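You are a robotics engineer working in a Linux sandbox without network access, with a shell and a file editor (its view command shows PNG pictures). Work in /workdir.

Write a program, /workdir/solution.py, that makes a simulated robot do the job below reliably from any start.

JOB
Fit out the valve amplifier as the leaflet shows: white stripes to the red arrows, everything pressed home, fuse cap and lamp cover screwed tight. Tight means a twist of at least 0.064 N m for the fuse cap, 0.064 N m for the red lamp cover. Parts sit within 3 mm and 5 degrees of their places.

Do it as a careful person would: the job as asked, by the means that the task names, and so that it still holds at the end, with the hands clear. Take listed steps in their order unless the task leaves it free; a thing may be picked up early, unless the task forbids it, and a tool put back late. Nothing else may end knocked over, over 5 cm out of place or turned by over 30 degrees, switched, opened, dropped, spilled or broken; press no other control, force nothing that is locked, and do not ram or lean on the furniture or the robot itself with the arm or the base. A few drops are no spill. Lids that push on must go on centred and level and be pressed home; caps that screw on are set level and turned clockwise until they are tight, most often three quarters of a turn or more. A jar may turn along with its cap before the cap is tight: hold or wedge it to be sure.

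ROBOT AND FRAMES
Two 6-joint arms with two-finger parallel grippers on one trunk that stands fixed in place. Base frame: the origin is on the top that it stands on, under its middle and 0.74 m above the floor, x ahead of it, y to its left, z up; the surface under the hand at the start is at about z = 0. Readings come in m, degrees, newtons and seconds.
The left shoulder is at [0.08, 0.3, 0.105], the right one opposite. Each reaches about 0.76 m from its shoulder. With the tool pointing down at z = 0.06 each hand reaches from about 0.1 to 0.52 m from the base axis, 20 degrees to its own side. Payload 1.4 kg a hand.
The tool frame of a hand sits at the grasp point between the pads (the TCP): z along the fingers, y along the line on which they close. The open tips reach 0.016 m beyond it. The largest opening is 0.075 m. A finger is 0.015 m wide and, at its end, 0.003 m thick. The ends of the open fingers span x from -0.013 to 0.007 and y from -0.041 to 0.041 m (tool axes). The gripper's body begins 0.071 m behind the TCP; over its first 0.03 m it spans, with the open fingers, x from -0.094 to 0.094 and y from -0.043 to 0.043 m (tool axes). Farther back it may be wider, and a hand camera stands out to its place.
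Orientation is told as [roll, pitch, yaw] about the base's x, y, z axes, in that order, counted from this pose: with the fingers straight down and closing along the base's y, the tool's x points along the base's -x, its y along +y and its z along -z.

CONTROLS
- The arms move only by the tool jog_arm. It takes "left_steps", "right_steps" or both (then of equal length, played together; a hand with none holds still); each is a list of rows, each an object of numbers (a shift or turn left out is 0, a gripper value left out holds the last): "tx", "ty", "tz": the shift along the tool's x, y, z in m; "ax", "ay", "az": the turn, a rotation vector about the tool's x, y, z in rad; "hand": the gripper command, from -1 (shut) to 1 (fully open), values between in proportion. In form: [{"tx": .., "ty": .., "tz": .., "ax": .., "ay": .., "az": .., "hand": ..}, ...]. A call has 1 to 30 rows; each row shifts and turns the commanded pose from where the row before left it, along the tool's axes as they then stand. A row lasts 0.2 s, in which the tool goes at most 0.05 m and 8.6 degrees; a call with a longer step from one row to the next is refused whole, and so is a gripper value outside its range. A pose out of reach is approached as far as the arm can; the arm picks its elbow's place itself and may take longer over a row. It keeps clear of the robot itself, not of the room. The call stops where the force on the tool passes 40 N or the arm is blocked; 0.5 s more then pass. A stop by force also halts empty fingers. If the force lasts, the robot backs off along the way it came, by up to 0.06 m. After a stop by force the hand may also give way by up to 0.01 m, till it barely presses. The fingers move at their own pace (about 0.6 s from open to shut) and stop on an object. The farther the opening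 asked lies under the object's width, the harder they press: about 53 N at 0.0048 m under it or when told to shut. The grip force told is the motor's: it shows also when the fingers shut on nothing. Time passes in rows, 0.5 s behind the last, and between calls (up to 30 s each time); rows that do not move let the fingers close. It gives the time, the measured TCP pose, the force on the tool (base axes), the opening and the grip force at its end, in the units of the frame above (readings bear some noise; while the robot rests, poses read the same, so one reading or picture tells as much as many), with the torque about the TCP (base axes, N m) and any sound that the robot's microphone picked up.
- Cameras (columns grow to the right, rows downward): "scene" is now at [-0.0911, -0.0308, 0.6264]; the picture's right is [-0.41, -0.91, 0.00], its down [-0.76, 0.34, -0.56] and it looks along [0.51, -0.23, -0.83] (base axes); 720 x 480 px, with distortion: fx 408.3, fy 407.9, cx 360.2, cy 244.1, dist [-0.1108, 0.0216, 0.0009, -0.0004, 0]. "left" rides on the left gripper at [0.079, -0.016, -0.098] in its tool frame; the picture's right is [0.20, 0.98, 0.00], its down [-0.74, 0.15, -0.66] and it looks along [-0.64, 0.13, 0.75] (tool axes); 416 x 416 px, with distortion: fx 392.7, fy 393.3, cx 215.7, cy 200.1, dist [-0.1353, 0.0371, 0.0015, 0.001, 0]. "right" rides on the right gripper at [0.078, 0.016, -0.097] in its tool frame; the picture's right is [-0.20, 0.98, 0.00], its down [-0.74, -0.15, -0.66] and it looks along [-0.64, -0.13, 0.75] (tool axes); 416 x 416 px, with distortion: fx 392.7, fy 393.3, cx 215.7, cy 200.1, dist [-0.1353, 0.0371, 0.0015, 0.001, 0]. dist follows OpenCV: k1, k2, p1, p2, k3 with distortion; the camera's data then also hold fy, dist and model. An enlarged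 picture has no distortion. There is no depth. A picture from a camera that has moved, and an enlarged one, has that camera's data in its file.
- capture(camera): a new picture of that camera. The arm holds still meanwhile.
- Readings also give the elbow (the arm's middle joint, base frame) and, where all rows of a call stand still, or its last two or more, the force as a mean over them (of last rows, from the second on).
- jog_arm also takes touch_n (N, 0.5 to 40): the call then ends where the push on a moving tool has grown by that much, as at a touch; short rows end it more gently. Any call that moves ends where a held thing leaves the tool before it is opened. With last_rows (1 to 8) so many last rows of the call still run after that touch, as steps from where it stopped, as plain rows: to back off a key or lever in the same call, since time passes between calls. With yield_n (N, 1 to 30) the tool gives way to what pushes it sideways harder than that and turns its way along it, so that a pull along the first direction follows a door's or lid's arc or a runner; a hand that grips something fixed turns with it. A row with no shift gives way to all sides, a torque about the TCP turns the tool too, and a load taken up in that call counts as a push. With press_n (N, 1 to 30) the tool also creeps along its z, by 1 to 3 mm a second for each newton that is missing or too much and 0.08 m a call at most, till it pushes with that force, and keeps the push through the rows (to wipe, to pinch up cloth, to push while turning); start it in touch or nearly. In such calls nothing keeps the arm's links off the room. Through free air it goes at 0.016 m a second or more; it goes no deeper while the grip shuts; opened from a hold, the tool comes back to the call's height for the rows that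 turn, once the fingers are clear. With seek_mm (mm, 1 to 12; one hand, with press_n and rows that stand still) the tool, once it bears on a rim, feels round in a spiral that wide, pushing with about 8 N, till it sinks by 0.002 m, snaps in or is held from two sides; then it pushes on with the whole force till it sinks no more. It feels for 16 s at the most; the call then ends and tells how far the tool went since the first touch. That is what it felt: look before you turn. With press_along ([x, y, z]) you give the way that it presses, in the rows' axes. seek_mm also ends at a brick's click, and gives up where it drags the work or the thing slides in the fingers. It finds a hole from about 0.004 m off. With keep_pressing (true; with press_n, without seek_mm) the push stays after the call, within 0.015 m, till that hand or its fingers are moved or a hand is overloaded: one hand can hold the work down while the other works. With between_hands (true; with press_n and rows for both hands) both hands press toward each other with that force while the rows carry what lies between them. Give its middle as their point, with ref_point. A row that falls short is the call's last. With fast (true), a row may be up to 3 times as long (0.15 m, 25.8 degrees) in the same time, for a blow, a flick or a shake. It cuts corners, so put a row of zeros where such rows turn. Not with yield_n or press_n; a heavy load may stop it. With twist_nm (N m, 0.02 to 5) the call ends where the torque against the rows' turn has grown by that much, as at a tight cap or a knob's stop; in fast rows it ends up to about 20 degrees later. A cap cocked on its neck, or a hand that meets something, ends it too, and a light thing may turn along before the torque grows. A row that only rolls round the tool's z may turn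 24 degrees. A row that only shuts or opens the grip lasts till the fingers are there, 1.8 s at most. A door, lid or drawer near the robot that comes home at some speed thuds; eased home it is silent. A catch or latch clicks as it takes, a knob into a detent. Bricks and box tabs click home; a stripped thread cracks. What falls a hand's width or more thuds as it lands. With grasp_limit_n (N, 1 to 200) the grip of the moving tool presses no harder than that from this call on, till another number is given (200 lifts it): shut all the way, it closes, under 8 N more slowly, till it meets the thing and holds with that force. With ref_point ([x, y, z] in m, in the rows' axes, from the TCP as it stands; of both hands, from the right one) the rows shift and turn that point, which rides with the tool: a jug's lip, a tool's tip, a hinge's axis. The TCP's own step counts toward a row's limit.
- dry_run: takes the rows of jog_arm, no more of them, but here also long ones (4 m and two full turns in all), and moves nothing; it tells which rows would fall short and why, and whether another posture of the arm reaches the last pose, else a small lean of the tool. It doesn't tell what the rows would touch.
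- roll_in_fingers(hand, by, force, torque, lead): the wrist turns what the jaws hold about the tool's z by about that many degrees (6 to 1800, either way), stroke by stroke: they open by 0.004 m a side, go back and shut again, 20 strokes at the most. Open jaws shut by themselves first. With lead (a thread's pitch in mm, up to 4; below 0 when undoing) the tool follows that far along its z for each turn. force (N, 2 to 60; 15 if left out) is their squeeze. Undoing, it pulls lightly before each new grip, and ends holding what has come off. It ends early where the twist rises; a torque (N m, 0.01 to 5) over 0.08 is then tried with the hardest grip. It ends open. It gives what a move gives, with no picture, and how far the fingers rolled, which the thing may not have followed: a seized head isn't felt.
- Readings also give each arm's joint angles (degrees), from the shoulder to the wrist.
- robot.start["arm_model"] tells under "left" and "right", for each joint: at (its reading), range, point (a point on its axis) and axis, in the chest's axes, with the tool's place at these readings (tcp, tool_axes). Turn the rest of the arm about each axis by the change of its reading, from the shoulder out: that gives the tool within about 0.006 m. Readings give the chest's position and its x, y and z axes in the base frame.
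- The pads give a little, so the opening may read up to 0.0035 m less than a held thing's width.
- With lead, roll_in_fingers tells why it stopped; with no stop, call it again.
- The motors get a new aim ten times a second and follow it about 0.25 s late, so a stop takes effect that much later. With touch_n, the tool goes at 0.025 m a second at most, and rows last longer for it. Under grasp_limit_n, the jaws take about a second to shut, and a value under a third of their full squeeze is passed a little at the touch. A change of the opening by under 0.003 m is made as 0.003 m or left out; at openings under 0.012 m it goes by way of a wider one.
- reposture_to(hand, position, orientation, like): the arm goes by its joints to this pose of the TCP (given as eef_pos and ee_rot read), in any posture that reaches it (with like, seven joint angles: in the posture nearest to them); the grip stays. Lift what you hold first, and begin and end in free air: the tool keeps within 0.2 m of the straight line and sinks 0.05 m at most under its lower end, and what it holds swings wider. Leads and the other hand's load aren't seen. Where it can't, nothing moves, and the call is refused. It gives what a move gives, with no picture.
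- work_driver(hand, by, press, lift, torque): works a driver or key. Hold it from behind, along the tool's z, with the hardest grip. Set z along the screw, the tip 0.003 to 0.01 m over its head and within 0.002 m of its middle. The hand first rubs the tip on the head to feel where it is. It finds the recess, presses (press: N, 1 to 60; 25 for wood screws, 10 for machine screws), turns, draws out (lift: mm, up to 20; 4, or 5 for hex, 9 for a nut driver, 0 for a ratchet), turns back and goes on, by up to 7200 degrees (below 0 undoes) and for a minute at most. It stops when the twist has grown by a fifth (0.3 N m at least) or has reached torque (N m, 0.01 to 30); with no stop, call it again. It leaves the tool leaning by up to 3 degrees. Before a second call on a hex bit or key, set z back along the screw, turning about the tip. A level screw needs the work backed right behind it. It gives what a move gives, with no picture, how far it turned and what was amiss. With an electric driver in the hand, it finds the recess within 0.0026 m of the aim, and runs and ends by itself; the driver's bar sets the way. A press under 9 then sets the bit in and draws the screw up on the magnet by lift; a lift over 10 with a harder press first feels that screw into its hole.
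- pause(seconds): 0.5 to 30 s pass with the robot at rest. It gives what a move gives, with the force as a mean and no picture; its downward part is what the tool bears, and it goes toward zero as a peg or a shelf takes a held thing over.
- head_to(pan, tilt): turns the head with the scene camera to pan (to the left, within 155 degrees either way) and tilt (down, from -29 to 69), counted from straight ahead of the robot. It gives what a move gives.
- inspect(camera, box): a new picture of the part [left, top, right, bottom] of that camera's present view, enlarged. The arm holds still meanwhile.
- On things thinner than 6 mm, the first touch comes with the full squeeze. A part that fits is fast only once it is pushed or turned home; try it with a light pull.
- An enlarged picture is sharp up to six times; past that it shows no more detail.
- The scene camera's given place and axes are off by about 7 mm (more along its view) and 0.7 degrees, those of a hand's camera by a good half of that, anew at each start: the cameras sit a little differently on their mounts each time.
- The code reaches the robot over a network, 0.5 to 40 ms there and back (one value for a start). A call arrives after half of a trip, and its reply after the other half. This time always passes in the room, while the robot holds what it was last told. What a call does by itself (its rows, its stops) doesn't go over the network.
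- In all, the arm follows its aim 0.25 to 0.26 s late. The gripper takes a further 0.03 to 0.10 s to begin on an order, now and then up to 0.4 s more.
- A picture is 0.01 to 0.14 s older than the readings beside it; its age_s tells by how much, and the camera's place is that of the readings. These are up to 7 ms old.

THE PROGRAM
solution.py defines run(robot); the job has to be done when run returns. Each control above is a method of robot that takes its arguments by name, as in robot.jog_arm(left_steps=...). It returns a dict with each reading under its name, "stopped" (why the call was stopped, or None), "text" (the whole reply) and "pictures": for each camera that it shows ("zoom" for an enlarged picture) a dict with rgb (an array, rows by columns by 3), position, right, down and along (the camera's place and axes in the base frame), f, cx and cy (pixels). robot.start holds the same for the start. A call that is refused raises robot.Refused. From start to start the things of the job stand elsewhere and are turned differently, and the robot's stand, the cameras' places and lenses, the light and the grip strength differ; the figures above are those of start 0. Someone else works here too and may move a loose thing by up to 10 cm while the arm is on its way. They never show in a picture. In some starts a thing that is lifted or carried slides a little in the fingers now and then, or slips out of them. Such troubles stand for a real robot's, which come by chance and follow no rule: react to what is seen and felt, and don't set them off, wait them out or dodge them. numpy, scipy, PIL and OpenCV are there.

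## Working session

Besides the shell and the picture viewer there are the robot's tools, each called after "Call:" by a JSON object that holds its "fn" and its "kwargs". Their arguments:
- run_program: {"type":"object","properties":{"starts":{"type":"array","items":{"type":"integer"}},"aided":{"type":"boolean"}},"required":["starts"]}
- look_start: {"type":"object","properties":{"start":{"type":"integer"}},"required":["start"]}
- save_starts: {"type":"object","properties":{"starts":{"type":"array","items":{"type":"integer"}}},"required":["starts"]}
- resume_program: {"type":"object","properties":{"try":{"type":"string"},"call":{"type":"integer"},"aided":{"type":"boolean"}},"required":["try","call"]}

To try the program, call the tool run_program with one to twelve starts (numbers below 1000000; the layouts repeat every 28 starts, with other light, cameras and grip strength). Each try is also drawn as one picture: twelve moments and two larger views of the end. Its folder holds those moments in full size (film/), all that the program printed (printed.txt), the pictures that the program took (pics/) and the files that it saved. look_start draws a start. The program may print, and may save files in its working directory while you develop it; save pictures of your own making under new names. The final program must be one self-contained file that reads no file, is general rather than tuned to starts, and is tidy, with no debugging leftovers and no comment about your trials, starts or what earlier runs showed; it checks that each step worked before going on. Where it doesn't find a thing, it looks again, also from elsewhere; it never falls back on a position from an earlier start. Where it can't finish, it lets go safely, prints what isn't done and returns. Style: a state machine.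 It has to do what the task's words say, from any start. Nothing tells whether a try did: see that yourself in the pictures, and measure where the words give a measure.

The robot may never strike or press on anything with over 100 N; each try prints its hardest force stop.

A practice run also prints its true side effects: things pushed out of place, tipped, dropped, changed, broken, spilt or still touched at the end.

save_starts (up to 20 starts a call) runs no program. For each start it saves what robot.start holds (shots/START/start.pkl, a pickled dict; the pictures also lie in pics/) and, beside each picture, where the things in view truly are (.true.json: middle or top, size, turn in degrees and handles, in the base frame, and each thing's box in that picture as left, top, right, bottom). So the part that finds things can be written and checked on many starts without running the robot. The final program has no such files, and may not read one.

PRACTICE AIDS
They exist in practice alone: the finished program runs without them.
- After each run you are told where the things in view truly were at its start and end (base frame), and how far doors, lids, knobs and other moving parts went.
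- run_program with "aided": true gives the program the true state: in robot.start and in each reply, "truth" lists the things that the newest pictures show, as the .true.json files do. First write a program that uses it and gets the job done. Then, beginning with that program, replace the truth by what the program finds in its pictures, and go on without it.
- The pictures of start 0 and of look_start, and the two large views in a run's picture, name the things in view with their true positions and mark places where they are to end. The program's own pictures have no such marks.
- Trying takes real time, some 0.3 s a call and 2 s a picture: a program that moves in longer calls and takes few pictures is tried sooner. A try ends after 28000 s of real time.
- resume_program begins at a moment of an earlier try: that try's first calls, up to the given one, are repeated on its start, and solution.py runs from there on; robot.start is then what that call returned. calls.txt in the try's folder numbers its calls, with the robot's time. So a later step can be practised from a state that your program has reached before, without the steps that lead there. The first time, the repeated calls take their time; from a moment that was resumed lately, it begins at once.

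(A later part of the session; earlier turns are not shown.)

```bash
cd /workdir; cat src/40_space.py src/50_parts.py
```

```text
# ----------------------------------------------------------------------------
# Obstacles, the arm's own shape, and routes between postures
# ----------------------------------------------------------------------------

FAR, FLOOR_GIVE = 0.06, 0.002
TIP_Z, FINGER_EDGE_X = 0.016, 0.007


@dataclass
class Solid:
    """A box, or a cylinder round its z, given by the pose of its middle and its half sizes."""

    frame: np.ndarray
    half: np.ndarray
    is_round: bool = False

    def distance(self, points):
        local = abs((points - self.frame[:3, 3]) @ self.frame[:3, :3])
        if self.is_round:
            beyond = np.stack([np.hypot(local[..., 0], local[..., 1]), local[..., 2]], -1) - self.half[1:]
        else:
            beyond = local - self.half
        return np.linalg.norm(np.maximum(beyond, 0), axis=-1) + np.minimum(beyond.max(-1), 0)

    def corners(self):
        if self.is_round:
            outline = [(np.cos(a), np.sin(a), z) for a in np.arange(16) * np.pi / 8 for z in (-1, 1)]
        else:
            outline = list(itertools.product((-1, 1), repeat=3))
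        return apply(self.frame, outline * self.half)


def box(frame, low, high):
    return Solid(frame @ pose(place=np.add(low, high) / 2), np.subtract(high, low) / 2)


def cylinder(frame, radius, bottom, top, centre=(0.0, 0.0)):
    return Solid(frame @ pose(place=(*centre, (bottom + top) / 2)), np.array([radius, radius, (top - bottom) / 2]), True)


def rod(start, end, radius):
    return cylinder(along_axis(np.subtract(end, start), start), radius, 0, np.linalg.norm(np.subtract(end, start)))


def gaps(solids, centres, radii, floor=True):
    """The least distance, up to FAR, between the solids and each set of spheres."""
    flat, radii = centres.reshape(-1, 3), np.broadcast_to(radii, centres.shape[:-1]).ravel()
    least = np.minimum(flat[:, 2] - radii + FLOOR_GIVE, FAR) if floor else np.full(len(flat), FAR)
    x, y, z = np.ascontiguousarray(flat.T)
    low, high, reach = flat.min(0, initial=np.inf), flat.max(0, initial=-np.inf), radii + FAR
    for solid in solids:
        middle, extent = solid.frame[:3, 3], abs(solid.frame[:3, :3]) @ solid.half
        if np.all((middle + extent + 2 * FAR > low) & (middle - extent - 2 * FAR < high)):
            near = np.flatnonzero((abs(x - middle[0]) < extent[0] + reach) & (abs(y - middle[1]) < extent[1] + reach)
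                                  & (abs(z - middle[2]) < extent[2] + reach))
            least[near] = np.minimum(least[near], solid.distance(flat[near]) - radii[near])
    return least.reshape(centres.shape[:-1]).min(-1)


def finger_back(z):
    """How far the finger's slanted edge reaches along the tool's x."""
    return np.interp(z, (-0.058, -0.04, TIP_Z), (-0.095, -0.058, -0.007))


def finger_thickness(z):
    return np.interp(z, (-0.058, -0.02, TIP_Z), (0.028, 0.012, 0.003))


def hand_spheres(side, opening):
    """Spheres (x, y, z, radius) that fill the hand, in the tool's frame."""
    spheres = []
    for z in (0.0145, 0.008, 0.0, -0.01, -0.022, -0.036, -0.052):
        thickness = finger_thickness(z)
        radius = min(thickness / 2, 0.006)
        for x in np.linspace(FINGER_EDGE_X - radius, finger_back(z) + radius, 2 if z > 0 else 3 if z > -0.03 else 4):
            for out in {radius, thickness - radius}:
                spheres += [(x, sign * (opening / 2 + out), z, radius) for sign in (-1, 1)]
    spheres += [(x, y, -0.076, 0.016) for x in (-0.084, -0.059, -0.034, -0.009) for y in (-0.031, 0, 0.031)]
    spheres += [(-0.044, 0, z, 0.032) for z in (-0.11, -0.145)] + [(-0.085, 0, -0.102, 0.018)]
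    spheres += [(x, -0.016 * SIDES[side] * (x + 0.02) / 0.1, -0.122, 0.01) for x in (0.0, 0.025, 0.05)]
    return np.array(spheres + [(0.085, -0.016 * SIDES[side], -0.109, 0.022)])


LINK_SPHERES = [np.array(spheres) for spheres in (
    [(0, 0, 0.18, 0.048), (0, 0, UPPER_ARM, 0.06)],
    [(0.03, 0, 0.05, 0.058)] + [(x, 0, 0.06, 0.042) for x in (0.09, 0.15, 0.2)],
    [(0, 0, 0, 0.045), (0.05, 0, -0.02, 0.04), (0.06, 0, -0.065, 0.045), (0, 0, -WRIST_DROP, 0.036)])]
KEEP_OFF = [(rod(start, end, 0), distances) for start, end, distances in (
    ((0.06, 0.3, 0), (0.06, 0.3, 0.105), (0.139, 0, 0.082)), ((0.06, 0.22, -0.02), (0.06, 0.38, -0.02), (0.142, 0, 0.087)),
    ((0.06, -0.3, 0), (0.06, -0.3, 0.105), (0.139, 0, 0.082)), ((0.06, -0.22, -0.02), (0.06, -0.38, -0.02), (0.142, 0.163, 0.087)),
    ((0, 0, -0.1), (0, 0, 0), (0.147, 0, 0)), ((0, 0, 0.15), (-0.1, 0, 0.57), (0, 0.095, 0)))]


def arm_spheres(side, joints, on_tool):
    """Centres and radii of the spheres of the arm's links and of those that ride on the tool."""
    frames = link_frames(side, np.reshape(joints, (-1, 6)))
    sets = LINK_SPHERES + [on_tool]
    centres = [apply(frame, spheres[..., :3]) for frame, spheres in zip(frames[:3] + frames[-1:], sets)]
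    return np.concatenate(centres, -2), np.concatenate([spheres[..., 3].ravel()[:spheres.shape[-2]] for spheres in sets])


def own_arm_gaps(side, joints):
    """How far palm, knuckles and camera are from where the robot would stop them: near the upper arm, an arm's foot or the mast."""
    upper, *_, tool = link_frames(side, np.reshape(joints, (-1, 6)))
    points = [(-0.035, 0, -0.055), (-0.01, 0, -0.08), (0.085, -0.016 * SIDES[side], -0.109)]
    least = rod((0, 0, 0), (0, 0, UPPER_ARM), 0).distance(apply(inverse(upper) @ tool, points)) - (0.11, 0, 0.062)
    points = apply(tool, points) * (1, SIDES[side], 1)
    for bar, keep_off in KEEP_OFF:
        least = np.minimum(least, bar.distance(points) - keep_off)
    return least.min(-1)


def arm_solids(side, joints):
    """The arm and its hand, without the fingers."""
    upper, fore, wrist, _, tool = link_frames(side, joints)
    lens = (0.085, -0.016 * SIDES[side], -0.109)
    return [rod(upper[:3, 3], fore[:3, 3], 0.045), rod(apply(fore, (-0.06, 0, 0.03)), apply(fore, (0.07, 0, 0.03)), 0.065),
            rod(apply(fore, (0, 0, 0.06)), wrist[:3, 3], 0.045), box(wrist, (-0.045, -0.045, -0.11), (0.105, 0.045, 0.045)),
            box(tool, (-0.1, -0.047, -0.095), (0.008, 0.047, -0.058)), cylinder(tool, 0.033, -0.17, -0.09, (-0.044, 0)),
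            rod(apply(tool, (-0.02, 0, -0.122)), apply(tool, lens), 0.009), box(tool @ pose(place=lens), [-0.02] * 3, [0.02] * 3)]


def idle_arm(side, joints):
    """The space that the other arm has to keep out of."""
    return [Solid(solid.frame, solid.half + 0.025, solid.is_round) for solid in arm_solids(side, joints)]


def finger_corners(tool, opening):
    """The corner points of each of the two fingers."""
    corners = np.array([(x, opening / 2 + out, z) for z in (TIP_Z, -0.04, -0.058)
                        for x, out in ((FINGER_EDGE_X, 0), (FINGER_EDGE_X, finger_thickness(z)), (finger_back(z), 0))])
    return [apply(tool, corners * (1, sign, 1)) for sign in (-1, 1)]


class Screens:
    """Convex bodies, given by their corners, that hide what is behind them."""

    def __init__(self, bodies):
        self.planes = [np.unique(ConvexHull(corners).equations.round(7), axis=0) for corners in bodies]
        self.middles = np.reshape([corners.mean(0) for corners in bodies], (-1, 3))
        self.radii = np.array([np.linalg.norm(corners - corners.mean(0), axis=1).max() for corners in bodies])

    def hide(self, eye, points):
        rays = np.reshape(points, (-1, 3)) - eye
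        hidden = np.zeros(len(rays), bool)
        if len(rays):
            way, distances = unit(rays.mean(0)), np.linalg.norm(self.middles - eye, axis=1)
            apart = np.arccos(np.clip(unit(self.middles - eye) @ way, -1, 1)) - np.arcsin(np.minimum(self.radii / distances, 1))
            for index in np.flatnonzero((apart < np.arccos(min((unit(rays) @ way).min(), 1))) | (distances < self.radii)):
                planes = self.planes[index]
                start, slope = planes[:, :3] @ eye + planes[:, 3], rays @ planes[:, :3].T
                if start.max() > 0 and not np.any((start > 0) & (start + slope.min(0) > 0)):
                    reach = -start / np.where(abs(slope) < 1e-12, 1e-12, slope)
                    hidden |= np.where(slope < 0, reach, 0).max(1) < np.where(slope >= 0, reach, 1).min(1).clip(max=0.995)
        return hidden.reshape(np.shape(points)[:-1])


def trunk_solids():
    solids = [cylinder(pose(), 0.056, -0.1, 0.03), rod((0, 0, 0), (-0.01, 0, 0.2), 0.035), rod((0, 0, 0.15), (-0.1, 0, 0.57), 0.035)]
    for root in (pose(place=arm_root(side) * (1, 1, 0)) for side in SIDES):
        solids += [cylinder(root, 0.047, 0, 0.14), box(root, (-0.039, -0.104, -0.1), (0.039, 0.104, 0.002))]
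    return solids


def sweep(start, end):
    """The size of a joint move, roughly in rows at the plain pace."""
    return np.max(abs(end - start) / (np.array([6, 6, 6.5, 8, 8, 8]) * DEG), axis=-1)


class Router:
    """Finds routes for one arm, with what rides on its tool, among solids."""

    ROOM, RANGE = 0.022, (JOINT_LOW + 7 * DEG, JOINT_HIGH - 7 * DEG)

    def __init__(self, side, solids, on_tool):
        self.side, self.solids, self.on_tool = side, solids, on_tool

    def all_gaps(self, joints):
        """How far the arm is from the solids, from losing its way, and from where the robot might stop it as too near to itself."""
        return np.array([gaps(self.solids, *arm_spheres(self.side, joints, self.on_tool)), wrist_room(joints), own_arm_gaps(self.side, joints)])

    def gaps(self, joints):
        """The least gap; nearness to the robot itself is no danger, and is made to count for little."""
        solid, wrist, own = self.all_gaps(joints)
        return np.min([solid, wrist, np.maximum(own, 0.0025 + 0.1 * own)], 0)

    def ways_out(self, joints):
        """Postures above this one and nearer to the shoulder."""
        tool = tool_pose(self.side, joints)
        inward = unit((arm_root(self.side) - tool[:3, 3]) * (1, 1, 0))
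        shifts = [UP * up + inward * back for up, back in ((0.03, 0), (0.07, 0), (0.12, 0), (0.07, 0.04), (0.13, 0.06), (0.19, 0.1))]
        found = joints_for(self.side, np.array([shifted(tool, shift) for shift in shifts + [-0.06 * tool[:3, 2]]]))
        raised = [joints - np.array([0, bend, 0, 0, 0, 0]) * DEG for bend in (8, 18, 32)]
        folded = [np.r_[joints[0], np.array([-20, 100, 60, 90]) * DEG, joints[5]]]
        return np.clip(np.concatenate([found[~np.isnan(found).any(1)], raised, folded]), *self.RANGE)

    def route(self, start, goal):
        """Postures from the start to the goal, joined by free straight joint moves."""
        ends = np.array([start, goal])
        end_gaps, end_places = self.all_gaps(ends)[:, None] - 0.0015, tool_pose(self.side, ends)[:, :3, 3]

        def is_free(first, second):
            joints = np.linspace(first, second, 2 + int(4 * sweep(first, second)))
            away = np.linalg.norm(tool_pose(self.side, joints)[:, None, :3, 3] - end_places, axis=-1)
            return np.all(self.all_gaps(joints) >= np.minimum(self.ROOM, (end_gaps + 0.2 * np.maximum(away - 0.02, 0)).min(-1)))

        if is_free(start, goal):
            return ends
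        nodes = np.concatenate([ends, self.ways_out(start), self.ways_out(goal)])
        chance = np.random.default_rng(0)
        blocked = np.zeros((2, 2), bool)
        for _ in range(4):
            blocked = np.pad(blocked, (0, len(nodes) - len(blocked)))
            lengths, checked = sweep(nodes[:, None], nodes) + 1, set()
            for _ in range(120):
                length, before = dijkstra(np.where(blocked, 0, lengths), indices=0, return_predecessors=True)
                if np.isinf(length[1]):
                    break
                chain = [1]
                while chain[-1]:
                    chain.append(before[chain[-1]])
                for edge in zip(chain, chain[1:]):
                    if edge not in checked and not is_free(*nodes[list(edge)]):
                        blocked[edge] = blocked[edge[::-1]] = True
                        break
                    checked.add(edge)
                else:
                    return nodes[chain[::-1]]
            more = np.clip(nodes[chance.integers(len(nodes), size=60)] + chance.normal(0, 14 * DEG, (60, 6)), *self.RANGE)
            nodes = np.concatenate([nodes, more[np.argsort(-self.gaps(more), kind="stable")[:12]]])
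        raise Trouble("no free route")

    def rows(self, route):
        """A posture for each row: quick in open space, slow near things, near the joints' ends, round corners and at both ends."""
        rows = []
        for first, second in zip(route, route[1:]):
            joints = np.linspace(first, second, 3 + int(4 * sweep(first, second)))
            tools = tool_pose(self.side, joints)
            steps = step_between(tools[:-1], tools[1:])
            pace = np.interp(minimum_filter1d(self.gaps(joints), 5)[1:], (0.005, 0.025, FAR), (0.45, 1.0, 2.0))
            pace = np.minimum(pace, np.interp(joint_margin(joints[1:]), (3 * DEG, 9 * DEG), (0.8, 2.0)))
            times = np.maximum(np.linalg.norm(steps[:, :3], axis=1) / 0.047, np.linalg.norm(steps[:, 3:], axis=1) / (9 * DEG))
            done = np.cumsum(times) - times / 2
            pace = np.minimum(pace, np.sqrt(0.25 + 1.2 * np.minimum(done, times.sum() - done)))
            clock = np.r_[0, np.cumsum(np.maximum(times / pace, 1e-6))]
            ticks = np.linspace(0, clock[-1], 1 + int(np.ceil(clock[-1])))[1:]
            rows += list(first + np.interp(ticks, clock, np.linspace(0, 1, len(clock)))[:, None] * (second - first))
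        return np.array(rows)


# ----------------------------------------------------------------------------
# The parts and the bench
# ----------------------------------------------------------------------------

@dataclass(eq=False)
class Kind:
    """A sort of part, round about its z, with the foot at z = 0. The tables are in mm.

    body:     (height, radius) along its outside
    look:     (height, radius, colour) along the surface that shows, each colour for the stretch up to there
    mark:     colour and height of the patch by which it is spotted
    holds:    the heights at which it can be pinched
    stripe:   the heights between which its white stripe lies
    """

    name: str
    count: int
    body: list
    look: list
    mark: tuple
    holds: tuple
    stripe: tuple = None

    def __post_init__(self):
        self.heights, self.radii = np.array(self.body).T * MM
        self.length, self.radius = self.heights[-1], self.radii.max()
        self.least = 0.42 if self.stripe else 0.5 if self.length > 0.05 else 0.55

    def radius_at(self, height):
        return np.interp(height, self.heights, self.radii)


def valve(name, count, colour, base_top, glass, plates, holds):
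    """A valve: pins, a striped base, and clear glass with grey plates and a silvered dome inside."""
    low, high, radius = plates
    top = glass[-1][0]
    look = [(2, 0, None), (2, 9.8, None), (14, 9.8, "grey" if colour == "black" else None), (14, 14, colour), (base_top, 14, colour),
            (base_top, 5, None), (low, 5, None), (low, radius, "grey"), (high, radius, "grey"), (high, 5, "grey"), (top - 9, 5, None),
< truncated lines 290-313 >
...), (18, 8, "black"), (18, 0, "black")],
           ("black", 9), (9, 13))
BULB = Kind("pilot bulb", 1, [(0, 4.3), (12, 4.3), (22, 4.6), (26, 2)],
            [(0, 0, None), (0, 4.3, "brass"), (12, 4.3, "brass"), (14, 4.6, "cream"), (22, 4.6, "cream"), (24.8, 3.2, "cream"),
             (26, 0, "cream")], ("cream", 20), (19,))
FUSE = Kind("white fuse", 1, [(0, 3), (32, 3)],
            [(0, 0, None), (0, 3.1, "grey"), (6, 3.1, "grey"), (6, 2.9, None), (26, 2.9, "pale"), (26, 3.1, None), (32, 3.1, "grey"),
             (32, 0, "grey")], ("pale", 22), (27,))
KINDS = [CAPACITOR, SHORT, RECTIFIER, COVER, KNOB, SHIELD, BULB, TALL, CAP, FUSE]
STANDERS, SCREWED = (KNOB, CAP, BULB, FUSE), (CAP, COVER)

FUSE_IN_STAND = Kind("fuse in its stand", 1, [(0, 9), (12, 9), (12.1, 3), (32, 3)],
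                     [(0, 9, None), (12, 9, "dark"), (12, 4, "dark"), (12, 2.9, None), (26, 2.9, "pale"), (26, 3.1, None),
                      (32, 3.1, "grey"), (32, 0, "grey")], None, ())
FUSE_POST = Kind("fuse holder", 1, [(0, 9.5), (24, 6.6)],
                 [(0, 9.5, None), (17.5, 9.5, "black"), (17.5, 6.6, "black"), (23, 6.6, None), (24, 6.2, "steel"), (24, 3.5, "steel"),
                  (24, 0, "black")], None, ())
LAMP_POST = Kind("lamp holder", 1, [(0, 9.5), (12, 6.5)],
                 [(0, 9.5, None), (6, 9.5, "steel"), (6, 6.5, "steel"), (12, 6.5, "steel"), (12, 0, "steel")], None, ())
SOCKET = Kind("valve socket", 8, [(0, 15.8), (3.5, 15.8)], [], None, ())
SHAFT = Kind("knob shaft", 4, [(0, 5.5), (13, 3)], [], None, ())

STRIPE_ANGLES = np.arange(180) * 2 * DEG


def resting_frame(foot, axis):
    """A frame for a part that has just been found: the raised stripe of a lying valve is mostly to one side."""
    return along_axis(axis, foot, (-1, 0, 0) if abs(axis[2]) > 0.8 else np.cross(UP, axis))


@dataclass(eq=False)
class Part:
    """A part; the x of its frame points to where its stripe is or most likely is.

    It is fitted if it is to stay in the seat that it is in.
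    """

    kind: Kind
    frame: np.ndarray
    quality: float = 0.0
    seat: "Seat" = None
    fitted: bool = False
    oriented: bool = False
    examined: bool = False
    handled: bool = False
    safe: bool = False
    setbacks: int = 0
    shunned: list = field(default_factory=list)
    stripe_seen: bool = False
    no_stripe: np.ndarray = field(default_factory=lambda: np.zeros(len(STRIPE_ANGLES), bool))

    def point(self, height):
        return self.frame[:3, 3] + np.multiply.outer(height, self.frame[:3, 2])

    @property
    def middle(self):
        return self.point(self.kind.length / 2)

    @property
    def stands(self):
        return abs(self.frame[2, 2]) > 0.8

    def move_to(self, foot, axis):
        """Takes a new pose and keeps the spin, unless the part is turned end for end."""
        if axis @ self.frame[:3, 2] > 0:
            self.frame = along_axis(axis, foot, self.frame[:3, 0])
        else:
            self.frame, self.stripe_seen, self.no_stripe = resting_frame(foot, axis), False, np.zeros_like(self.no_stripe)

    @property
    def sure(self):
        return self.handled or self.quality > self.kind.least

    @property
    def in_rack(self):
        return bool(self.kind.stripe) and self.stands and abs(self.frame[2, 3] - RACK_FOOT) < 0.006

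    @property
    def in_stand(self):
        return self.kind is FUSE and self.stands and abs(self.frame[2, 3] - TRAY_TOP) < 0.003

    @property
    def depth(self):
        """How far it has to be drawn straight up to come free."""
        return self.seat.rim - self.seat.level + 0.011 if self.seat else 0.025 * (self.in_rack or self.in_stand)

    def dislike(self, side, joints):
        """A cost for postures near those in which something has gone wrong with this part."""
        return sum(2.5 * np.exp(-(sweep(joints, bad) / 3) ** 2) for arm, bad in self.shunned if arm == side)

    def corners(self):
        return np.concatenate([solid.corners() for solid in self.solids()])

    def solids(self):
        kind = self.kind
        if kind.stripe:
            return [cylinder(self.frame, 0.0142, 0.002, 0.04), cylinder(self.frame, kind.radius, 0.028, kind.length)]
        return [cylinder(self.frame, kind.radius, 0, kind.length)]

    def spheres(self):
        """Spheres (x, y, z, radius) that fill the part, in its own frame."""
        kind, spheres = self.kind, []
        ball = min(kind.radius / 2, 0.006)
        for height in np.linspace(ball, kind.length - ball, 2 + int(kind.length / 0.022)):
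            out = max(kind.radius_at(height) - ball, 0)
            spheres += [(out * x, out * y, height, ball) for x, y, _ in circle(6)]
        return np.array(spheres)


DECK_MIDDLE, DECK_HALF = (0.004, -0.002), (0.095, 0.19)
FUSE_HOLDER, LAMP_HOLDER = (-0.0637, -0.086), (-0.0637, -0.148)
RACK_HALF, RACK_TOP, RACK_FOOT = (0.124, 0.062), 0.022, 0.008
RACK_HOLES = [(x, y) for x in (-0.093, -0.031, 0.031, 0.093) for y in (-0.031, 0.031)]
TRAY_HALF, TRAY_TOP = (0.124, 0.07), 0.008
FUSE_STANDS, STAND_TOP = [(-0.092, 0.04), (-0.092, -0.006)], 0.02
LEAFLET_LEAN, LEAFLET_HEIGHT, LEAFLET_HALF = 30 * DEG, 0.305, 0.21
MAT = (-0.405, -0.5), (0.375, 0.55)


def on_mat(chassis, points, border=0.0):
    flat = apply(inverse(chassis), points)[..., :2]
    return np.all((flat > np.add(MAT[0], border)) & (flat < np.subtract(MAT[1], border)), -1)


def beside(frame, half, points):
    """How far points lie beside a board."""
    return np.linalg.norm(np.maximum(abs(apply(inverse(frame), points)[..., :2]) - half, 0), axis=-1)


class Bench:
    """The chassis, what stands round it, and the parts that are known. The deck counts as ground once a part has been lost."""

    def __init__(self, chassis):
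        self.chassis, self.parts, self.has_lost = chassis, [], False
        self.rack, self.tray = chassis @ flat_pose(0.02, 0.288, 0), chassis @ flat_pose(0.02, -0.3, 0)
        self.leaflet = chassis @ flat_pose(0.18, -0.002, 0)

    @property
    def deck(self):
        return self.chassis @ flat_pose(*DECK_MIDDLE, 0)

    def move_chassis(self, chassis):
        """Takes a better pose of the chassis, and with it of what is so far only known by it."""
        change, self.chassis = chassis @ inverse(self.chassis), chassis
        self.rack, self.tray, self.leaflet = change @ self.rack, change @ self.tray, change @ self.leaflet

    def fixtures(self):
        """What both hides things and stands in the way."""
        chassis = self.chassis
        sheet = self.leaflet @ pose(axis_turn(1, LEAFLET_LEAN))
        return trunk_solids() + [
            box(self.deck, (-DECK_HALF[0], -DECK_HALF[1], -0.1), (*DECK_HALF, DECK_Z)),
            box(chassis, (0.042, -0.181, 0), (0.087, -0.093, 0.124)), box(chassis, (0.042, 0.131, 0), (0.091, 0.184, 0.105)),
            cylinder(chassis, 0.0095, 0, 0.075, FUSE_HOLDER), cylinder(chassis, 0.0066, 0, 0.081, FUSE_HOLDER),
            cylinder(chassis, 0.0095, 0, 0.0625, LAMP_HOLDER), cylinder(chassis, 0.0066, 0, 0.069, LAMP_HOLDER),
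            box(self.rack, (-RACK_HALF[0], -RACK_HALF[1], -0.1), (*RACK_HALF, RACK_TOP)),
            box(self.tray, (-TRAY_HALF[0], -TRAY_HALF[1], -0.1), (*TRAY_HALF, TRAY_TOP)),
            box(sheet, (0, -LEAFLET_HALF, 0), (0.004, LEAFLET_HALF, LEAFLET_HEIGHT)),
            cylinder(chassis, 0.095, -0.1, 0.03, (0.095, 0.505))]

    def obstacles(self, without=()):
        chassis = self.chassis
        room = [box(chassis, (-1, MAT[0][1] - 0.2, 0), (1, MAT[0][1] - 0.005, 1.5)), box(chassis, (MAT[1][0], -1, 0), (0.6, 1.5, 1.5)),
                box(self.leaflet, (0.06, -LEAFLET_HALF, 0), (0.2, LEAFLET_HALF, 0.1)),
                box(chassis, (0.1, 0.68, 0), (0.4, 1.2, 0.28)), cylinder(chassis, 0.06, 0, 0.075, (0.095, 0.505))]
        room += [cylinder(chassis, 0.003, 0, 0.069, shaft) for shaft in SHAFTS]
        room += [cylinder(self.tray, 0.009, 0, STAND_TOP, stand) for stand in FUSE_STANDS]
        return self.fixtures() + room + [solid for part in self.parts if part not in without for solid in part.solids()]

    def missing(self, kind):
        return kind.count - sum(part.kind is kind and part.sure for part in self.parts)

    def loose(self, kind=None):
        return [part for part in self.parts if not part.fitted and kind in (None, part.kind)]

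    def part_in(self, seat):
        return next((part for part in self.parts if part.seat is seat), None)

    def move_rack(self, rack):
        for part in self.parts:
            if part.in_rack:
                part.frame = rack @ inverse(self.rack) @ part.frame
        self.rack = rack

    def ground(self, sight, pixels):
        """Where the rays of these pixels meet the ground."""
        places = sight.picture.on_level(pixels, 0.001)
        for frame, half, top in ((self.tray, TRAY_HALF, TRAY_TOP), (self.rack, RACK_HALF, RACK_TOP)):
            above = sight.picture.on_level(pixels, top + 0.001)
            inside = [np.all(abs(apply(inverse(frame), points)[:, :2]) < np.add(half, 0.002), 1) for points in (above, places)]
            places = np.where(np.any(inside, 0)[:, None], above, places)
        above = sight.picture.on_level(pixels, DECK_Z + 0.001)
        return np.where(self.has_lost & (beside(self.deck, DECK_HALF, above) == 0)[:, None], above, places)

    def ground_cells(self):
        """Points just above all the open ground."""
        cells = apply(self.chassis, level_grid(*np.transpose(MAT), 0.008, 0.015).reshape(-1, 3))
        cells[:, 2] += np.minimum(self.level_at(cells), DECK_Z if self.has_lost else RACK_TOP)
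        return cells[(gaps(self.fixtures(), cells[:, None], 0.005, floor=False) > 0) & (self.chance_of_parts(cells) > 0)]

    def chance_of_parts(self, points):
        """How likely a part is to be at these places: within an arm's reach, and hardly behind the leaflet."""
        reach = np.min([np.linalg.norm(points - arm_root(side), axis=1) for side in SIDES], 0)
        chance = (reach < 0.72) * on_mat(self.chassis, points, 0.015) * np.interp(points[:, 0], (0.03, 0.12), (0.0, 1.0))
        return chance * np.where(self.is_open(points), 1.0, 0.1)

    def is_open(self, points):
        """Whether these places lie over the mat, and not over the leaflet's foot."""
        flat = apply(inverse(self.leaflet), points)
        return on_mat(self.chassis, points) & ((flat[..., 0] < 0) | (abs(flat[..., 1]) > LEAFLET_HALF))

    def level_at(self, points):
        """The height of the mat, the tray, the rack or the deck at these places."""
        boards = ((self.tray, TRAY_HALF, TRAY_TOP), (self.rack, RACK_HALF, RACK_TOP), (self.deck, DECK_HALF, DECK_Z))
        return np.max([top * (beside(frame, half, points) == 0) for frame, half, top in boards], 0)

    def hole_near(self, point):
        """The bottom of the rack's nearest hole."""
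        holes = apply(self.rack, np.insert(RACK_HOLES, 2, RACK_FOOT, axis=1))
        return holes[np.argmin(np.linalg.norm(holes - point, axis=1))]

    def stood(self, kind, place, upright=True):
        """The foot and axis of a part that stands at that place."""
        ground = self.level_at(place)
        ground = RACK_FOOT if kind.stripe and upright and ground == RACK_TOP else ground
        return np.array([*place[:2], ground if upright else ground + kind.length]), UP if upright else -UP

    def rested(self, part, way=1):
        """The foot and axis with which a part rests that is about as it is thought to be, or else the other way round."""
        axis = way * part.frame[:3, 2]
        if part.seat:
            return part.frame[:3, 3], UP
        return self.stood(part.kind, part.middle, axis[2] > 0) if part.stands else self.laid(part.kind, part.middle, heading(axis))

    def laid(self, kind, middles, headings):
        """Feet and axes of a part that has come to lie at these places, maybe with one end up on the tray."""
        level = np.stack([np.cos(headings), np.sin(headings), 0 * headings], -1)
        along = np.union1d(kind.heights, np.linspace(0, kind.length, 9)) - kind.length / 2
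        radii = kind.radius_at(along + kind.length / 2)
        off = beside(self.tray, TRAY_HALF, middles[..., None, :] + along[:, None] * level[..., None, :])
        on_tray = np.where(off < radii, TRAY_TOP + np.sqrt(np.maximum(radii ** 2 - off ** 2, 0)), 0)
        ground = self.level_at(middles)[..., None]
        least = np.maximum(radii + ground * (ground > TRAY_TOP), on_tray)
        rises = np.arange(-12, 13) * DEG * (1 if kind.length > 0.03 else 0.42)
        middle_z = (least[..., None, :] - rises[:, None] * along).max(-1)
        rise = rises[np.argmin(middle_z + 1e-4 * abs(rises), -1)]
        axes = unit(level + rise[..., None] * UP)
        return middles * (1, 1, 0) + middle_z.min(-1)[..., None] * UP - axes * kind.length / 2, axes


@dataclass(eq=False)
class Seat:
    """A place on the chassis, in the leaflet's step.

    A part's foot has to pass the ledges, of which the first is the rim, finds its way in from as far off as the play,
    and is let go at the level, from where it may still drop. The camera sees both best when the foot is
    as high as the view over the rim. Where there is a slide, the part is slid in aslant from so far off;
    it is below zero if the part has the hole.
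    """

    step: int
    kind: Kind
    place: tuple
    ledges: tuple
    level: float
    play: float
    snaps: bool = False
    holder: Kind = None
    view: float = 0.012
    drop: float = 0.0
    slide: float = 0.0
    slant: float = 12 * DEG
    done: bool = False
    redone: bool = False
    setbacks: int = 0

    @property
    def rim(self):
        return self.ledges[0]

    @property
    def lift(self):
        return self.rim - self.level + self.view

    def frame(self, chassis):
        return chassis @ flat_pose(*self.place, np.pi, self.level)


def leaflet_seats():
    sockets = [(2, TALL, BACK_SOCKETS[0]), (2, TALL, BACK_SOCKETS[1]), (2, RECTIFIER, BACK_SOCKETS[2])]
    sockets += [(3, CAPACITOR, place) for place in FRONT_SOCKETS[3:]] + [(4, SHORT, place) for place in FRONT_SOCKETS[:3]]
    seats = [Seat(step, kind, place, (SOCKET_Z,), 0.045, 0.0013, True, SOCKET) for step, kind, place in sockets]
    seats += [Seat(5, SHIELD, place, (0.045 + SHORT.length, 0.078, SOCKET_Z), 0.055, 0.0013, True) for place in FRONT_SOCKETS[:3]]
    seats += [Seat(6, FUSE, FUSE_HOLDER, (0.081,), 0.063, 0.0005, holder=FUSE_POST, view=0.018, drop=0.006, slide=0.0022),
              Seat(6, BULB, LAMP_HOLDER, (0.069,), 0.06, 0.0007, holder=LAMP_POST, view=0.022, drop=0.003, slide=0.0022),
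              Seat(7, CAP, FUSE_HOLDER, (0.09, 0.082), 0.078, 0.0007, holder=FUSE_POST, view=0.018),
              Seat(7, COVER, LAMP_HOLDER, (0.083, 0.07), 0.066, 0.0007, holder=LAMP_POST, view=0.018)]
    return seats + [Seat(8, KNOB, place, (0.0685,), 0.059, 0.001, True, SHAFT, slide=-0.0022) for place in SHAFTS]
```

```bash
cd /workdir; cat src/90_job.py; sed -n 36,70p src/50_parts.py
```

```text
# ----------------------------------------------------------------------------
# The job
# ----------------------------------------------------------------------------

MOST_SETBACKS, MOST_SETBACKS_OF_SEAT, MOST_LEGS = 60, 12, 110
MOST_STRIPE_ERROR = 4 * DEG


class State(enum.Enum):
    """Each state is worked by the job's method of that name, which returns the next state."""

    PREPARE = "prepare"
    SURVEY = "survey"
    SEARCH = "search"
    CHOOSE = "choose"
    APPROACH = "approach"
    GRASP = "grasp"
    CARRY = "carry"
    SET_DOWN = "set_down"
    INSERT = "insert"
    CONFIRM = "confirm"
    LOOK_AGAIN = "look_again"
    PRESS = "press"
    SCREW = "screw"
    RECOVER = "recover"
    FINISH = "finish"
    DONE = "done"


class Job:
    def __init__(self, robot):
        self.rig, self.seats = Rig(robot), leaflet_seats()
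        self.bench = self.arms = self.eyes = self.hands = None
        self.seat = self.part = self.plan = self.pick = self.place = self.frame = self.goal = None
        self.may_seat = self.calibrated = False
        self.failed_in = self.trouble = self.lost = None
        self.setbacks = self.legs = self.rack_tries = self.seat_tries = 0

    def run(self):
        state = State.PREPARE
        while state is not State.DONE:
            try:
                state = getattr(self, state.value)()
            except Trouble as trouble:
                print(f"{state.value}: {trouble}")
                self.setbacks, self.trouble = self.setbacks + 1, trouble
                if state is not State.RECOVER:
                    self.failed_in = state
                state = State.RECOVER if self.setbacks < MOST_SETBACKS else State.FINISH

    def future_solids(self, seats):
        return [solid for seat in seats if not seat.done for solid in Part(seat.kind, seat.frame(self.bench.chassis)).solids()]

    def plan_for(self, part, seat):
        return Plan(self.rig.calibration, self.bench, part, [seat], self.future_solids(self.seats))

    # Getting to know the bench

    def prepare(self):
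        rig = self.rig
        place = find_chassis(rig.lenses["scene"])
        for y in (0.0, -0.3, 0.3):
            place = place or find_chassis(rig.turn_head(np.array([0.35, y, 0.0])))
        if place is None:
            print("The chassis is nowhere to be seen.")
            return State.FINISH
        rig.calibration.place_chassis(*place)
        self.bench = Bench(rig.calibration.chassis)
        self.arms = Arms(rig, self.bench)
        self.eyes = Eyes(rig, self.bench, self.arms)
        self.hands = Hands(rig, self.bench, self.arms, self.eyes)
        self.arms.park_both()
        self.eyes.calibrate()
        self.calibrated = True
        return State.SURVEY

    def survey(self):
        self.arms.park_both()
        self.eyes.survey()
        return State.SEARCH

    def search(self):
        """Looks for missing parts. One that was lost at its seat and shows nowhere may be cocked there, and will be felt for."""
        if any(self.bench.missing(seat.kind) for seat in self.seats if not seat.done) and self.eyes.search():
            return State.SEARCH
        if self.lost and self.bench.missing(self.lost.kind):
            self.bench.parts.append(self.lost)
            self.lost.seat.redone = True
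        self.lost = None
        return State.CHOOSE

    # Choosing what to do next

    def choose(self):
        open_seats = [seat for seat in self.seats if not seat.done]
        due = [seat for seat in open_seats if seat.step == open_seats[0].step and seat.setbacks < MOST_SETBACKS_OF_SEAT]
        if not due or self.legs > MOST_LEGS:
            return State.FINISH
        self.seat = min(due, key=lambda seat: (self.bench.part_in(seat) is None, seat.setbacks // 2))
        self.part = self.bench.part_in(self.seat)
        if self.part and self.part.fitted:
            return State.PRESS if self.seat.snaps else State.SCREW
        for part in self.bench.loose():
            if part.sure and not part.safe and self.gets_shut_in(part) and self.move_aside(part):
                return State.APPROACH
        parts = [self.part] if self.part else [part for part in self.bench.loose(self.seat.kind) if not part.seat]
        choices = []
        for part in parts:
            plan = self.plan_for(part, self.seat)
            pick = plan.pick(True, self.rig)
            if pick and pick.cost < HOPELESS:
                choices.append((pick.cost + part.setbacks + 5 * (not part.sure), plan, pick))
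        if not any(part.sure for part in parts) and (not choices or self.seat.setbacks % 4 == 2):
            self.seat.setbacks += 3
            return State.SURVEY
        if choices:
            _, self.plan, self.pick = min(choices, key=lambda choice: choice[0])
            self.part, self.may_seat = self.plan.part, True
            return State.APPROACH
        for thing in (self.seat, *parts):
            thing.setbacks += 1
        near = [(min(np.linalg.norm(other.middle - part.middle) for part in parts), other) for other in self.bench.loose()]
        for distance, other in sorted(near, key=lambda entry: entry[0]):
            if 0 < distance < 0.12 and self.move_aside(other):
                return State.APPROACH
        return State.CHOOSE

    def gets_shut_in(self, part):
        """Whether the parts that are fitted before this one would leave no good hold on it; it is asked only once."""
        own = [seat for seat in self.seats if seat.kind is part.kind and not seat.done]
        part.safe = True
        if not own:
            return False
        before = self.future_solids([seat for seat in self.seats if seat.step <= own[0].step and own != [seat]])
        if gaps(before, part.middle[None] + 0.05 * UP, 0.09, floor=False) > 0.05:
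            return False
        ways = Reaches(self.rig.calibration, self.bench.obstacles([part]) + before, part, [rest_of(part)[0]], grasps_of(part.kind), 0.3)
        return ways.cost.min(initial=np.inf) > 1.1

    def move_aside(self, part):
        """Plans to bring a part to a good rest before its turn; returns whether that can be done."""
        self.plan = self.plan_for(part, min((seat for seat in self.seats if seat.kind is part.kind), key=lambda seat: seat.done))
        self.part, self.may_seat = part, False
        self.pick = self.plan.pick(False, self.rig)
        return self.pick is not None and self.pick.cost < HOPELESS

    # One leg of a part's way

    def approach(self):
        """Looks at the part from just short of the hold, until the best hold is the one that the hand is at."""
        rig, arms, part = self.rig, self.arms, self.part
        self.legs += 1
        for looks in range(1, 8):
            self.goal = self.pick.side, joints_for(self.pick.side, self.pick.tool)
            hovers = part.examined and (part.oriented or part.kind is not SHIELD)
            if not hovers:
                self.eyes.examine(part)
                part.setbacks += part.kind is SHIELD and not part.oriented
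            else:
                hover = shifted(self.pick.tool, self.pick.way)
                arms.travel(self.pick.side, joints_for(self.pick.side, hover), self.pick.opening)
                self.eyes.check(part)
            self.pick = self.plan.pick(self.may_seat, rig, max(looks - 1, 1))
            if self.pick is None:
                raise Trouble(f"there is no hold on the {part.kind.name}")
            step = step_between(rig.tool(arms.side), shifted(self.pick.tool, self.pick.way))
            if hovers and self.pick.side == arms.side and np.linalg.norm(step[:3]) < 0.02 and np.linalg.norm(step[3:]) < 20 * DEG:
                return State.GRASP
        raise Trouble(f"no hold on the {part.kind.name} stays good")

    def grasp(self):
        self.hands.take(self.part, self.pick)
        self.hands.lift(self.part.depth)
        self.eyes.look_in_hand()
        self.rack_tries, self.seat_tries = 2, (2 * self.part.stripe_seen if self.part.kind.stripe else 3) * self.may_seat
        return State.CARRY

    def carry(self):
        arms = self.arms
        puts = self.plan.puts(arms.side, self.pick.opening, arms.grip, self.seat_tries > 0, self.rack_tries > 0)
        for self.place, self.frame in itertools.islice(puts, 12):
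            self.goal = arms.side, joints_for(arms.side, self.frame @ inverse(arms.grip))
            for tool in self.hands.lookouts(self.place, self.frame):
                if arms.can_reach(joints_for(arms.side, tool)):
                    if isinstance(self.place, Hole):
                        self.eyes.look_at_rack(self.goal[1])
                        self.hands.make_sure_of_hold()
                    arms.travel(arms.side, joints_for(arms.side, tool))
                    return State.SET_DOWN if isinstance(self.place, Rest) else State.INSERT
        self.hands.put_back(self.pick)
        raise Trouble(f"there is no place for the {self.part.kind.name} as it was held")

    def set_down(self):
        self.hands.put_down(self.place, self.frame)
        return State.CHOOSE

    def insert(self):
        self.hands.insert(self.seat, self.frame)
        return State.CONFIRM

    # Making a part fast in its seat

    def confirm(self):
        """Sees whether the part sits as it should. One that is still to be pressed home will also be felt for."""
        self.goal, seen = None, self.eyes.find_seated(self.part)
        return self.accept(seen) if seen or self.seat.snaps or self.seat.redone else State.LOOK_AGAIN

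    def look_again(self):
        self.eyes.view(self.part)
        seen = self.eyes.find_seated(self.part)
        if seen is None:
            raise Mistaken(f"the {self.part.kind.name} does not show in its seat")
        return self.accept(seen)

    def accept(self, seen):
        """Leaves the part in its seat, unless it shows with its stripe off the arrow."""
        part, seat = self.part, self.seat
        if seen and seen.stripe_seen and not seat.redone:
            if abs(heading((inverse(seat.frame(self.bench.chassis)) @ seen.frame)[:3, 0])) > MOST_STRIPE_ERROR:
                part.frame, part.fitted, seat.redone = along_axis(UP, part.frame[:3, 3], seen.frame[:3, 0]), False, True
                raise Trouble(f"the stripe of the {part.kind.name} is off the arrow")
        part.fitted, seat.done = True, self.rig.latches() > 0 if seat.snaps else part.kind not in SCREWED
        return State.CHOOSE

    def hover_at(self, pick):
        """Brings the hand to just short of a hold on the seated part; returns how far that shows from where it was expected."""
        part = self.part
        if pick is None:
            raise Trouble(f"there is no room to make the {part.kind.name} fast")
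        part.shunned.append((pick.side, joints_for(pick.side, pick.tool)))
        self.arms.travel(pick.side, joints_for(pick.side, shifted(pick.tool, pick.way)), pick.opening)
        seen = self.eyes.find_seated(part)
        shift = (seen.middle - part.middle) * (1, 1, 0) if seen else 0 * UP
        pick.tool = shifted(pick.tool, shift)
        return shift

    def press(self):
        pick = pressing_hold(self.rig.calibration, self.bench, self.part)
        self.hover_at(pick)
        self.hands.press_on_top(self.part, pick)
        if self.rig.latches() < 1:
            self.part.fitted = False
            raise Trouble(f"the {self.part.kind.name} does not snap home")
        return State.CONFIRM

    def screw(self):
        pick, arc = turning_hold(self.rig.calibration, self.bench, self.part)
        shift = self.hover_at(pick)
        self.hands.screw_tight(self.part, pick, shifted(arc, shift))
        self.seat.done = True
        return State.CHOOSE

    # When something has not worked

    def recover(self):
        hands, part = self.hands, self.part
        for side in SIDES:
            self.rig.relax(side)
        if not self.calibrated:
            return State.PREPARE if self.setbacks < 3 else State.FINISH
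        if self.failed_in in (State.SURVEY, State.SEARCH, State.CHOOSE):
            return State.CHOOSE
        if self.goal:
            part.shunned.append(self.goal)
        part.setbacks += 1
        self.seat.setbacks += self.may_seat or part.seat is self.seat
        self.goal = None
        if hands.holds() and self.failed_in is not State.GRASP:
            return self.carry_on()
        if hands.holds():
            if isinstance(self.trouble, Mistaken):
                part.handled = part.oriented = False
            hands.put_back(self.pick)
            part.examined = False
            return State.SEARCH
        state = self.account_for(part)
        if self.failed_in not in (State.APPROACH, State.CONFIRM, State.LOOK_AGAIN):
            self.rig.set_fingers(self.arms.side, max(hands.opening, self.rig.width(self.arms.side)))
            hands.back_off(part)
        return state

    def account_for(self, part):
        """Settles what has become of the part, which is not in the hand after a setback; returns the next state."""
        seat, slipped = self.seat, self.arms.held is not None
        stuck, missed = isinstance(self.trouble, Stuck), isinstance(self.trouble, Mistaken) and part.seat is seat
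        if slipped:
            self.arms.follow()
            self.arms.held = None
        home = shifted(seat.frame(self.bench.chassis), -seat.drop * UP)
        at_seat = part.kind is seat.kind and np.linalg.norm((part.frame - home)[:2, 3]) < 0.01
        state = State.SEARCH
        if stuck and at_seat and self.failed_in is State.GRASP:
            part.fitted, seat.done = True, part.kind not in SCREWED
        elif at_seat and (slipped or stuck or missed and part.fitted):
            part.seat, part.frame, part.fitted, state = seat, home, False, State.LOOK_AGAIN
        elif (slipped or missed) and part in self.bench.parts:
            self.eyes.give_up(part)
            self.lost = part if self.failed_in is State.LOOK_AGAIN else None
        part.examined = part.seat is not None
        return state

    def carry_on(self):
        """Takes the held part off the place where it has failed, to try there anew or somewhere else."""
        failed_in, self.failed_in = self.failed_in, State.CARRY
        if failed_in in (State.SET_DOWN, State.INSERT):
            self.rack_tries -= failed_in is State.SET_DOWN
            self.seat_tries -= failed_in is State.INSERT
            self.hands.lift(max(self.frame[2, 3] + self.place.lift - self.hands.foot()[2], 0.002))
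            if failed_in is State.INSERT and self.part.kind is SHIELD and self.rig.latches() < 0:
                self.rig.heard, self.seat_tries = "", 0
                next(seat for seat in self.seats if seat.place == self.seat.place).done = False
        return State.CARRY

    def finish(self):
        try:
            if self.hands and self.hands.holds():
                self.seat_tries = self.rack_tries = 0
                self.carry()
                self.set_down()
            if self.arms:
                self.arms.park_both()
        except Trouble as trouble:
            print(f"finish: {trouble}")
        for seat in self.seats:
            if not seat.done:
                print(f"Not done: step {seat.step}, a {seat.kind.name}.")
        return State.DONE


def run(robot):
    Job(robot).run()
    """A valve: pins, a striped base, and clear glass with grey plates and a silvered dome inside."""
    low, high, radius = plates
    top = glass[-1][0]
    look = [(2, 0, None), (2, 9.8, None), (14, 9.8, "grey" if colour == "black" else None), (14, 14, colour), (base_top, 14, colour),
            (base_top, 5, None), (low, 5, None), (low, radius, "grey"), (high, radius, "grey"), (high, 5, "grey"), (top - 9, 5, None),
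            (top - 9, 10, None), (top - 4, 8, "grey"), (top - 2, 0, "grey"), (base_top, 14, None)]
    look += [(height, width - 0.4, "glass") for height, width in glass]
    return Kind(name, count, [(0, 10), (13.9, 10), (14, 14.2), (base_top, 14.2)] + glass, look, (colour, 24), holds,
                (17, base_top - 2))


TALL = valve("tall valve", 2, "black", 33, [(37, 16), (90, 16), (97, 12), (100, 5)], (43, 81, 10.5), (52, 66, 80))
RECTIFIER = valve("rectifier valve", 1, "red", 36, [(78, 19), (96, 13), (106, 12.5), (112, 5)], (47, 92, 9.5), (26, 76, 103))
SHORT = valve("short valve", 3, "brown", 33, [(35, 13.6), (67, 13.6), (73, 10), (76, 4)], (43, 58, 9.5), (25, 46, 58))
CAPACITOR = Kind("blue capacitor", 2, [(0, 10), (13.9, 10), (14, 14.2), (27.9, 14.2), (28, 17), (80, 17), (82, 15)],
                 [(2, 0, None), (2, 9.8, None), (14, 9.8, None), (14, 14.2, "black"), (28, 14.2, "black"), (28, 16, "blue"),
                  (29, 17, "blue"), (80, 17, "blue"), (82, 15, "blue"), (82, 13.5, "blue"), (82, 0, "metal")], ("blue", 55),
                 (42, 56, 70), (16, 26))
SHIELD = Kind("valve shield", 3, [(0, 17.5), (68, 17.2), (70, 15.5)],
              [(68, 0, None), (68, 16.3, "grey"), (0, 16.5, "inside"), (0, 17.5, "steel"), (68, 17.2, "steel"), (70, 15.5, "steel"),
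               (70, 7.5, "steel"), (70, 0, "inside")], ("pale", 35), (22, 40, 56))
KNOB = Kind("cream knob", 4, [(0, 11.5), (2.9, 11.5), (3, 9.6), (17, 8.3)],
            [(9, 0, None), (9, 3, None), (0, 3, None), (0, 11.5, "cream"), (3, 11.5, "cream"), (3, 9.6, "cream"),
             (16, 8.4, "cream"), (17, 7.6, "cream"), (17, 0, "cream")], ("cream", 10), (9, 12))
COVER = Kind("red lamp cover", 1, [(0, 10), (10, 10), (14, 8.3), (19, 7.8), (23, 5.3), (25, 1)],
             [(20, 0, None), (20, 7, "dark"), (0, 7, "dark"), (0, 9.8, "red"), (10, 9.6, "red"), (14, 8.2, "red"),
              (19, 7.7, "red"), (22, 6.2, "red"), (24, 3.8, "red"), (25, 0, "red")], ("red", 12), (7, 16))
CAP = Kind("fuse cap", 1, [(0, 10), (18, 10)],
           [(15, 0, None), (15, 7, "black"), (0, 7, "black"), (0, 9.7, "black"), (16, 9.5, "black"), (18, 8, "black"), (18, 0, "black")],
           ("black", 9), (9, 13))
BULB = Kind("pilot bulb", 1, [(0, 4.3), (12, 4.3), (22, 4.6), (26, 2)],
            [(0, 0, None), (0, 4.3, "brass"), (12, 4.3, "brass"), (14, 4.6, "cream"), (22, 4.6, "cream"), (24.8, 3.2, "cream"),
             (26, 0, "cream")], ("cream", 20), (19,))
FUSE = Kind("white fuse", 1, [(0, 3), (32, 3)],
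            [(0, 0, None), (0, 3.1, "grey"), (6, 3.1, "grey"), (6, 2.9, None), (26, 2.9, "pale"), (26, 3.1, None), (32, 3.1, "grey"),
```

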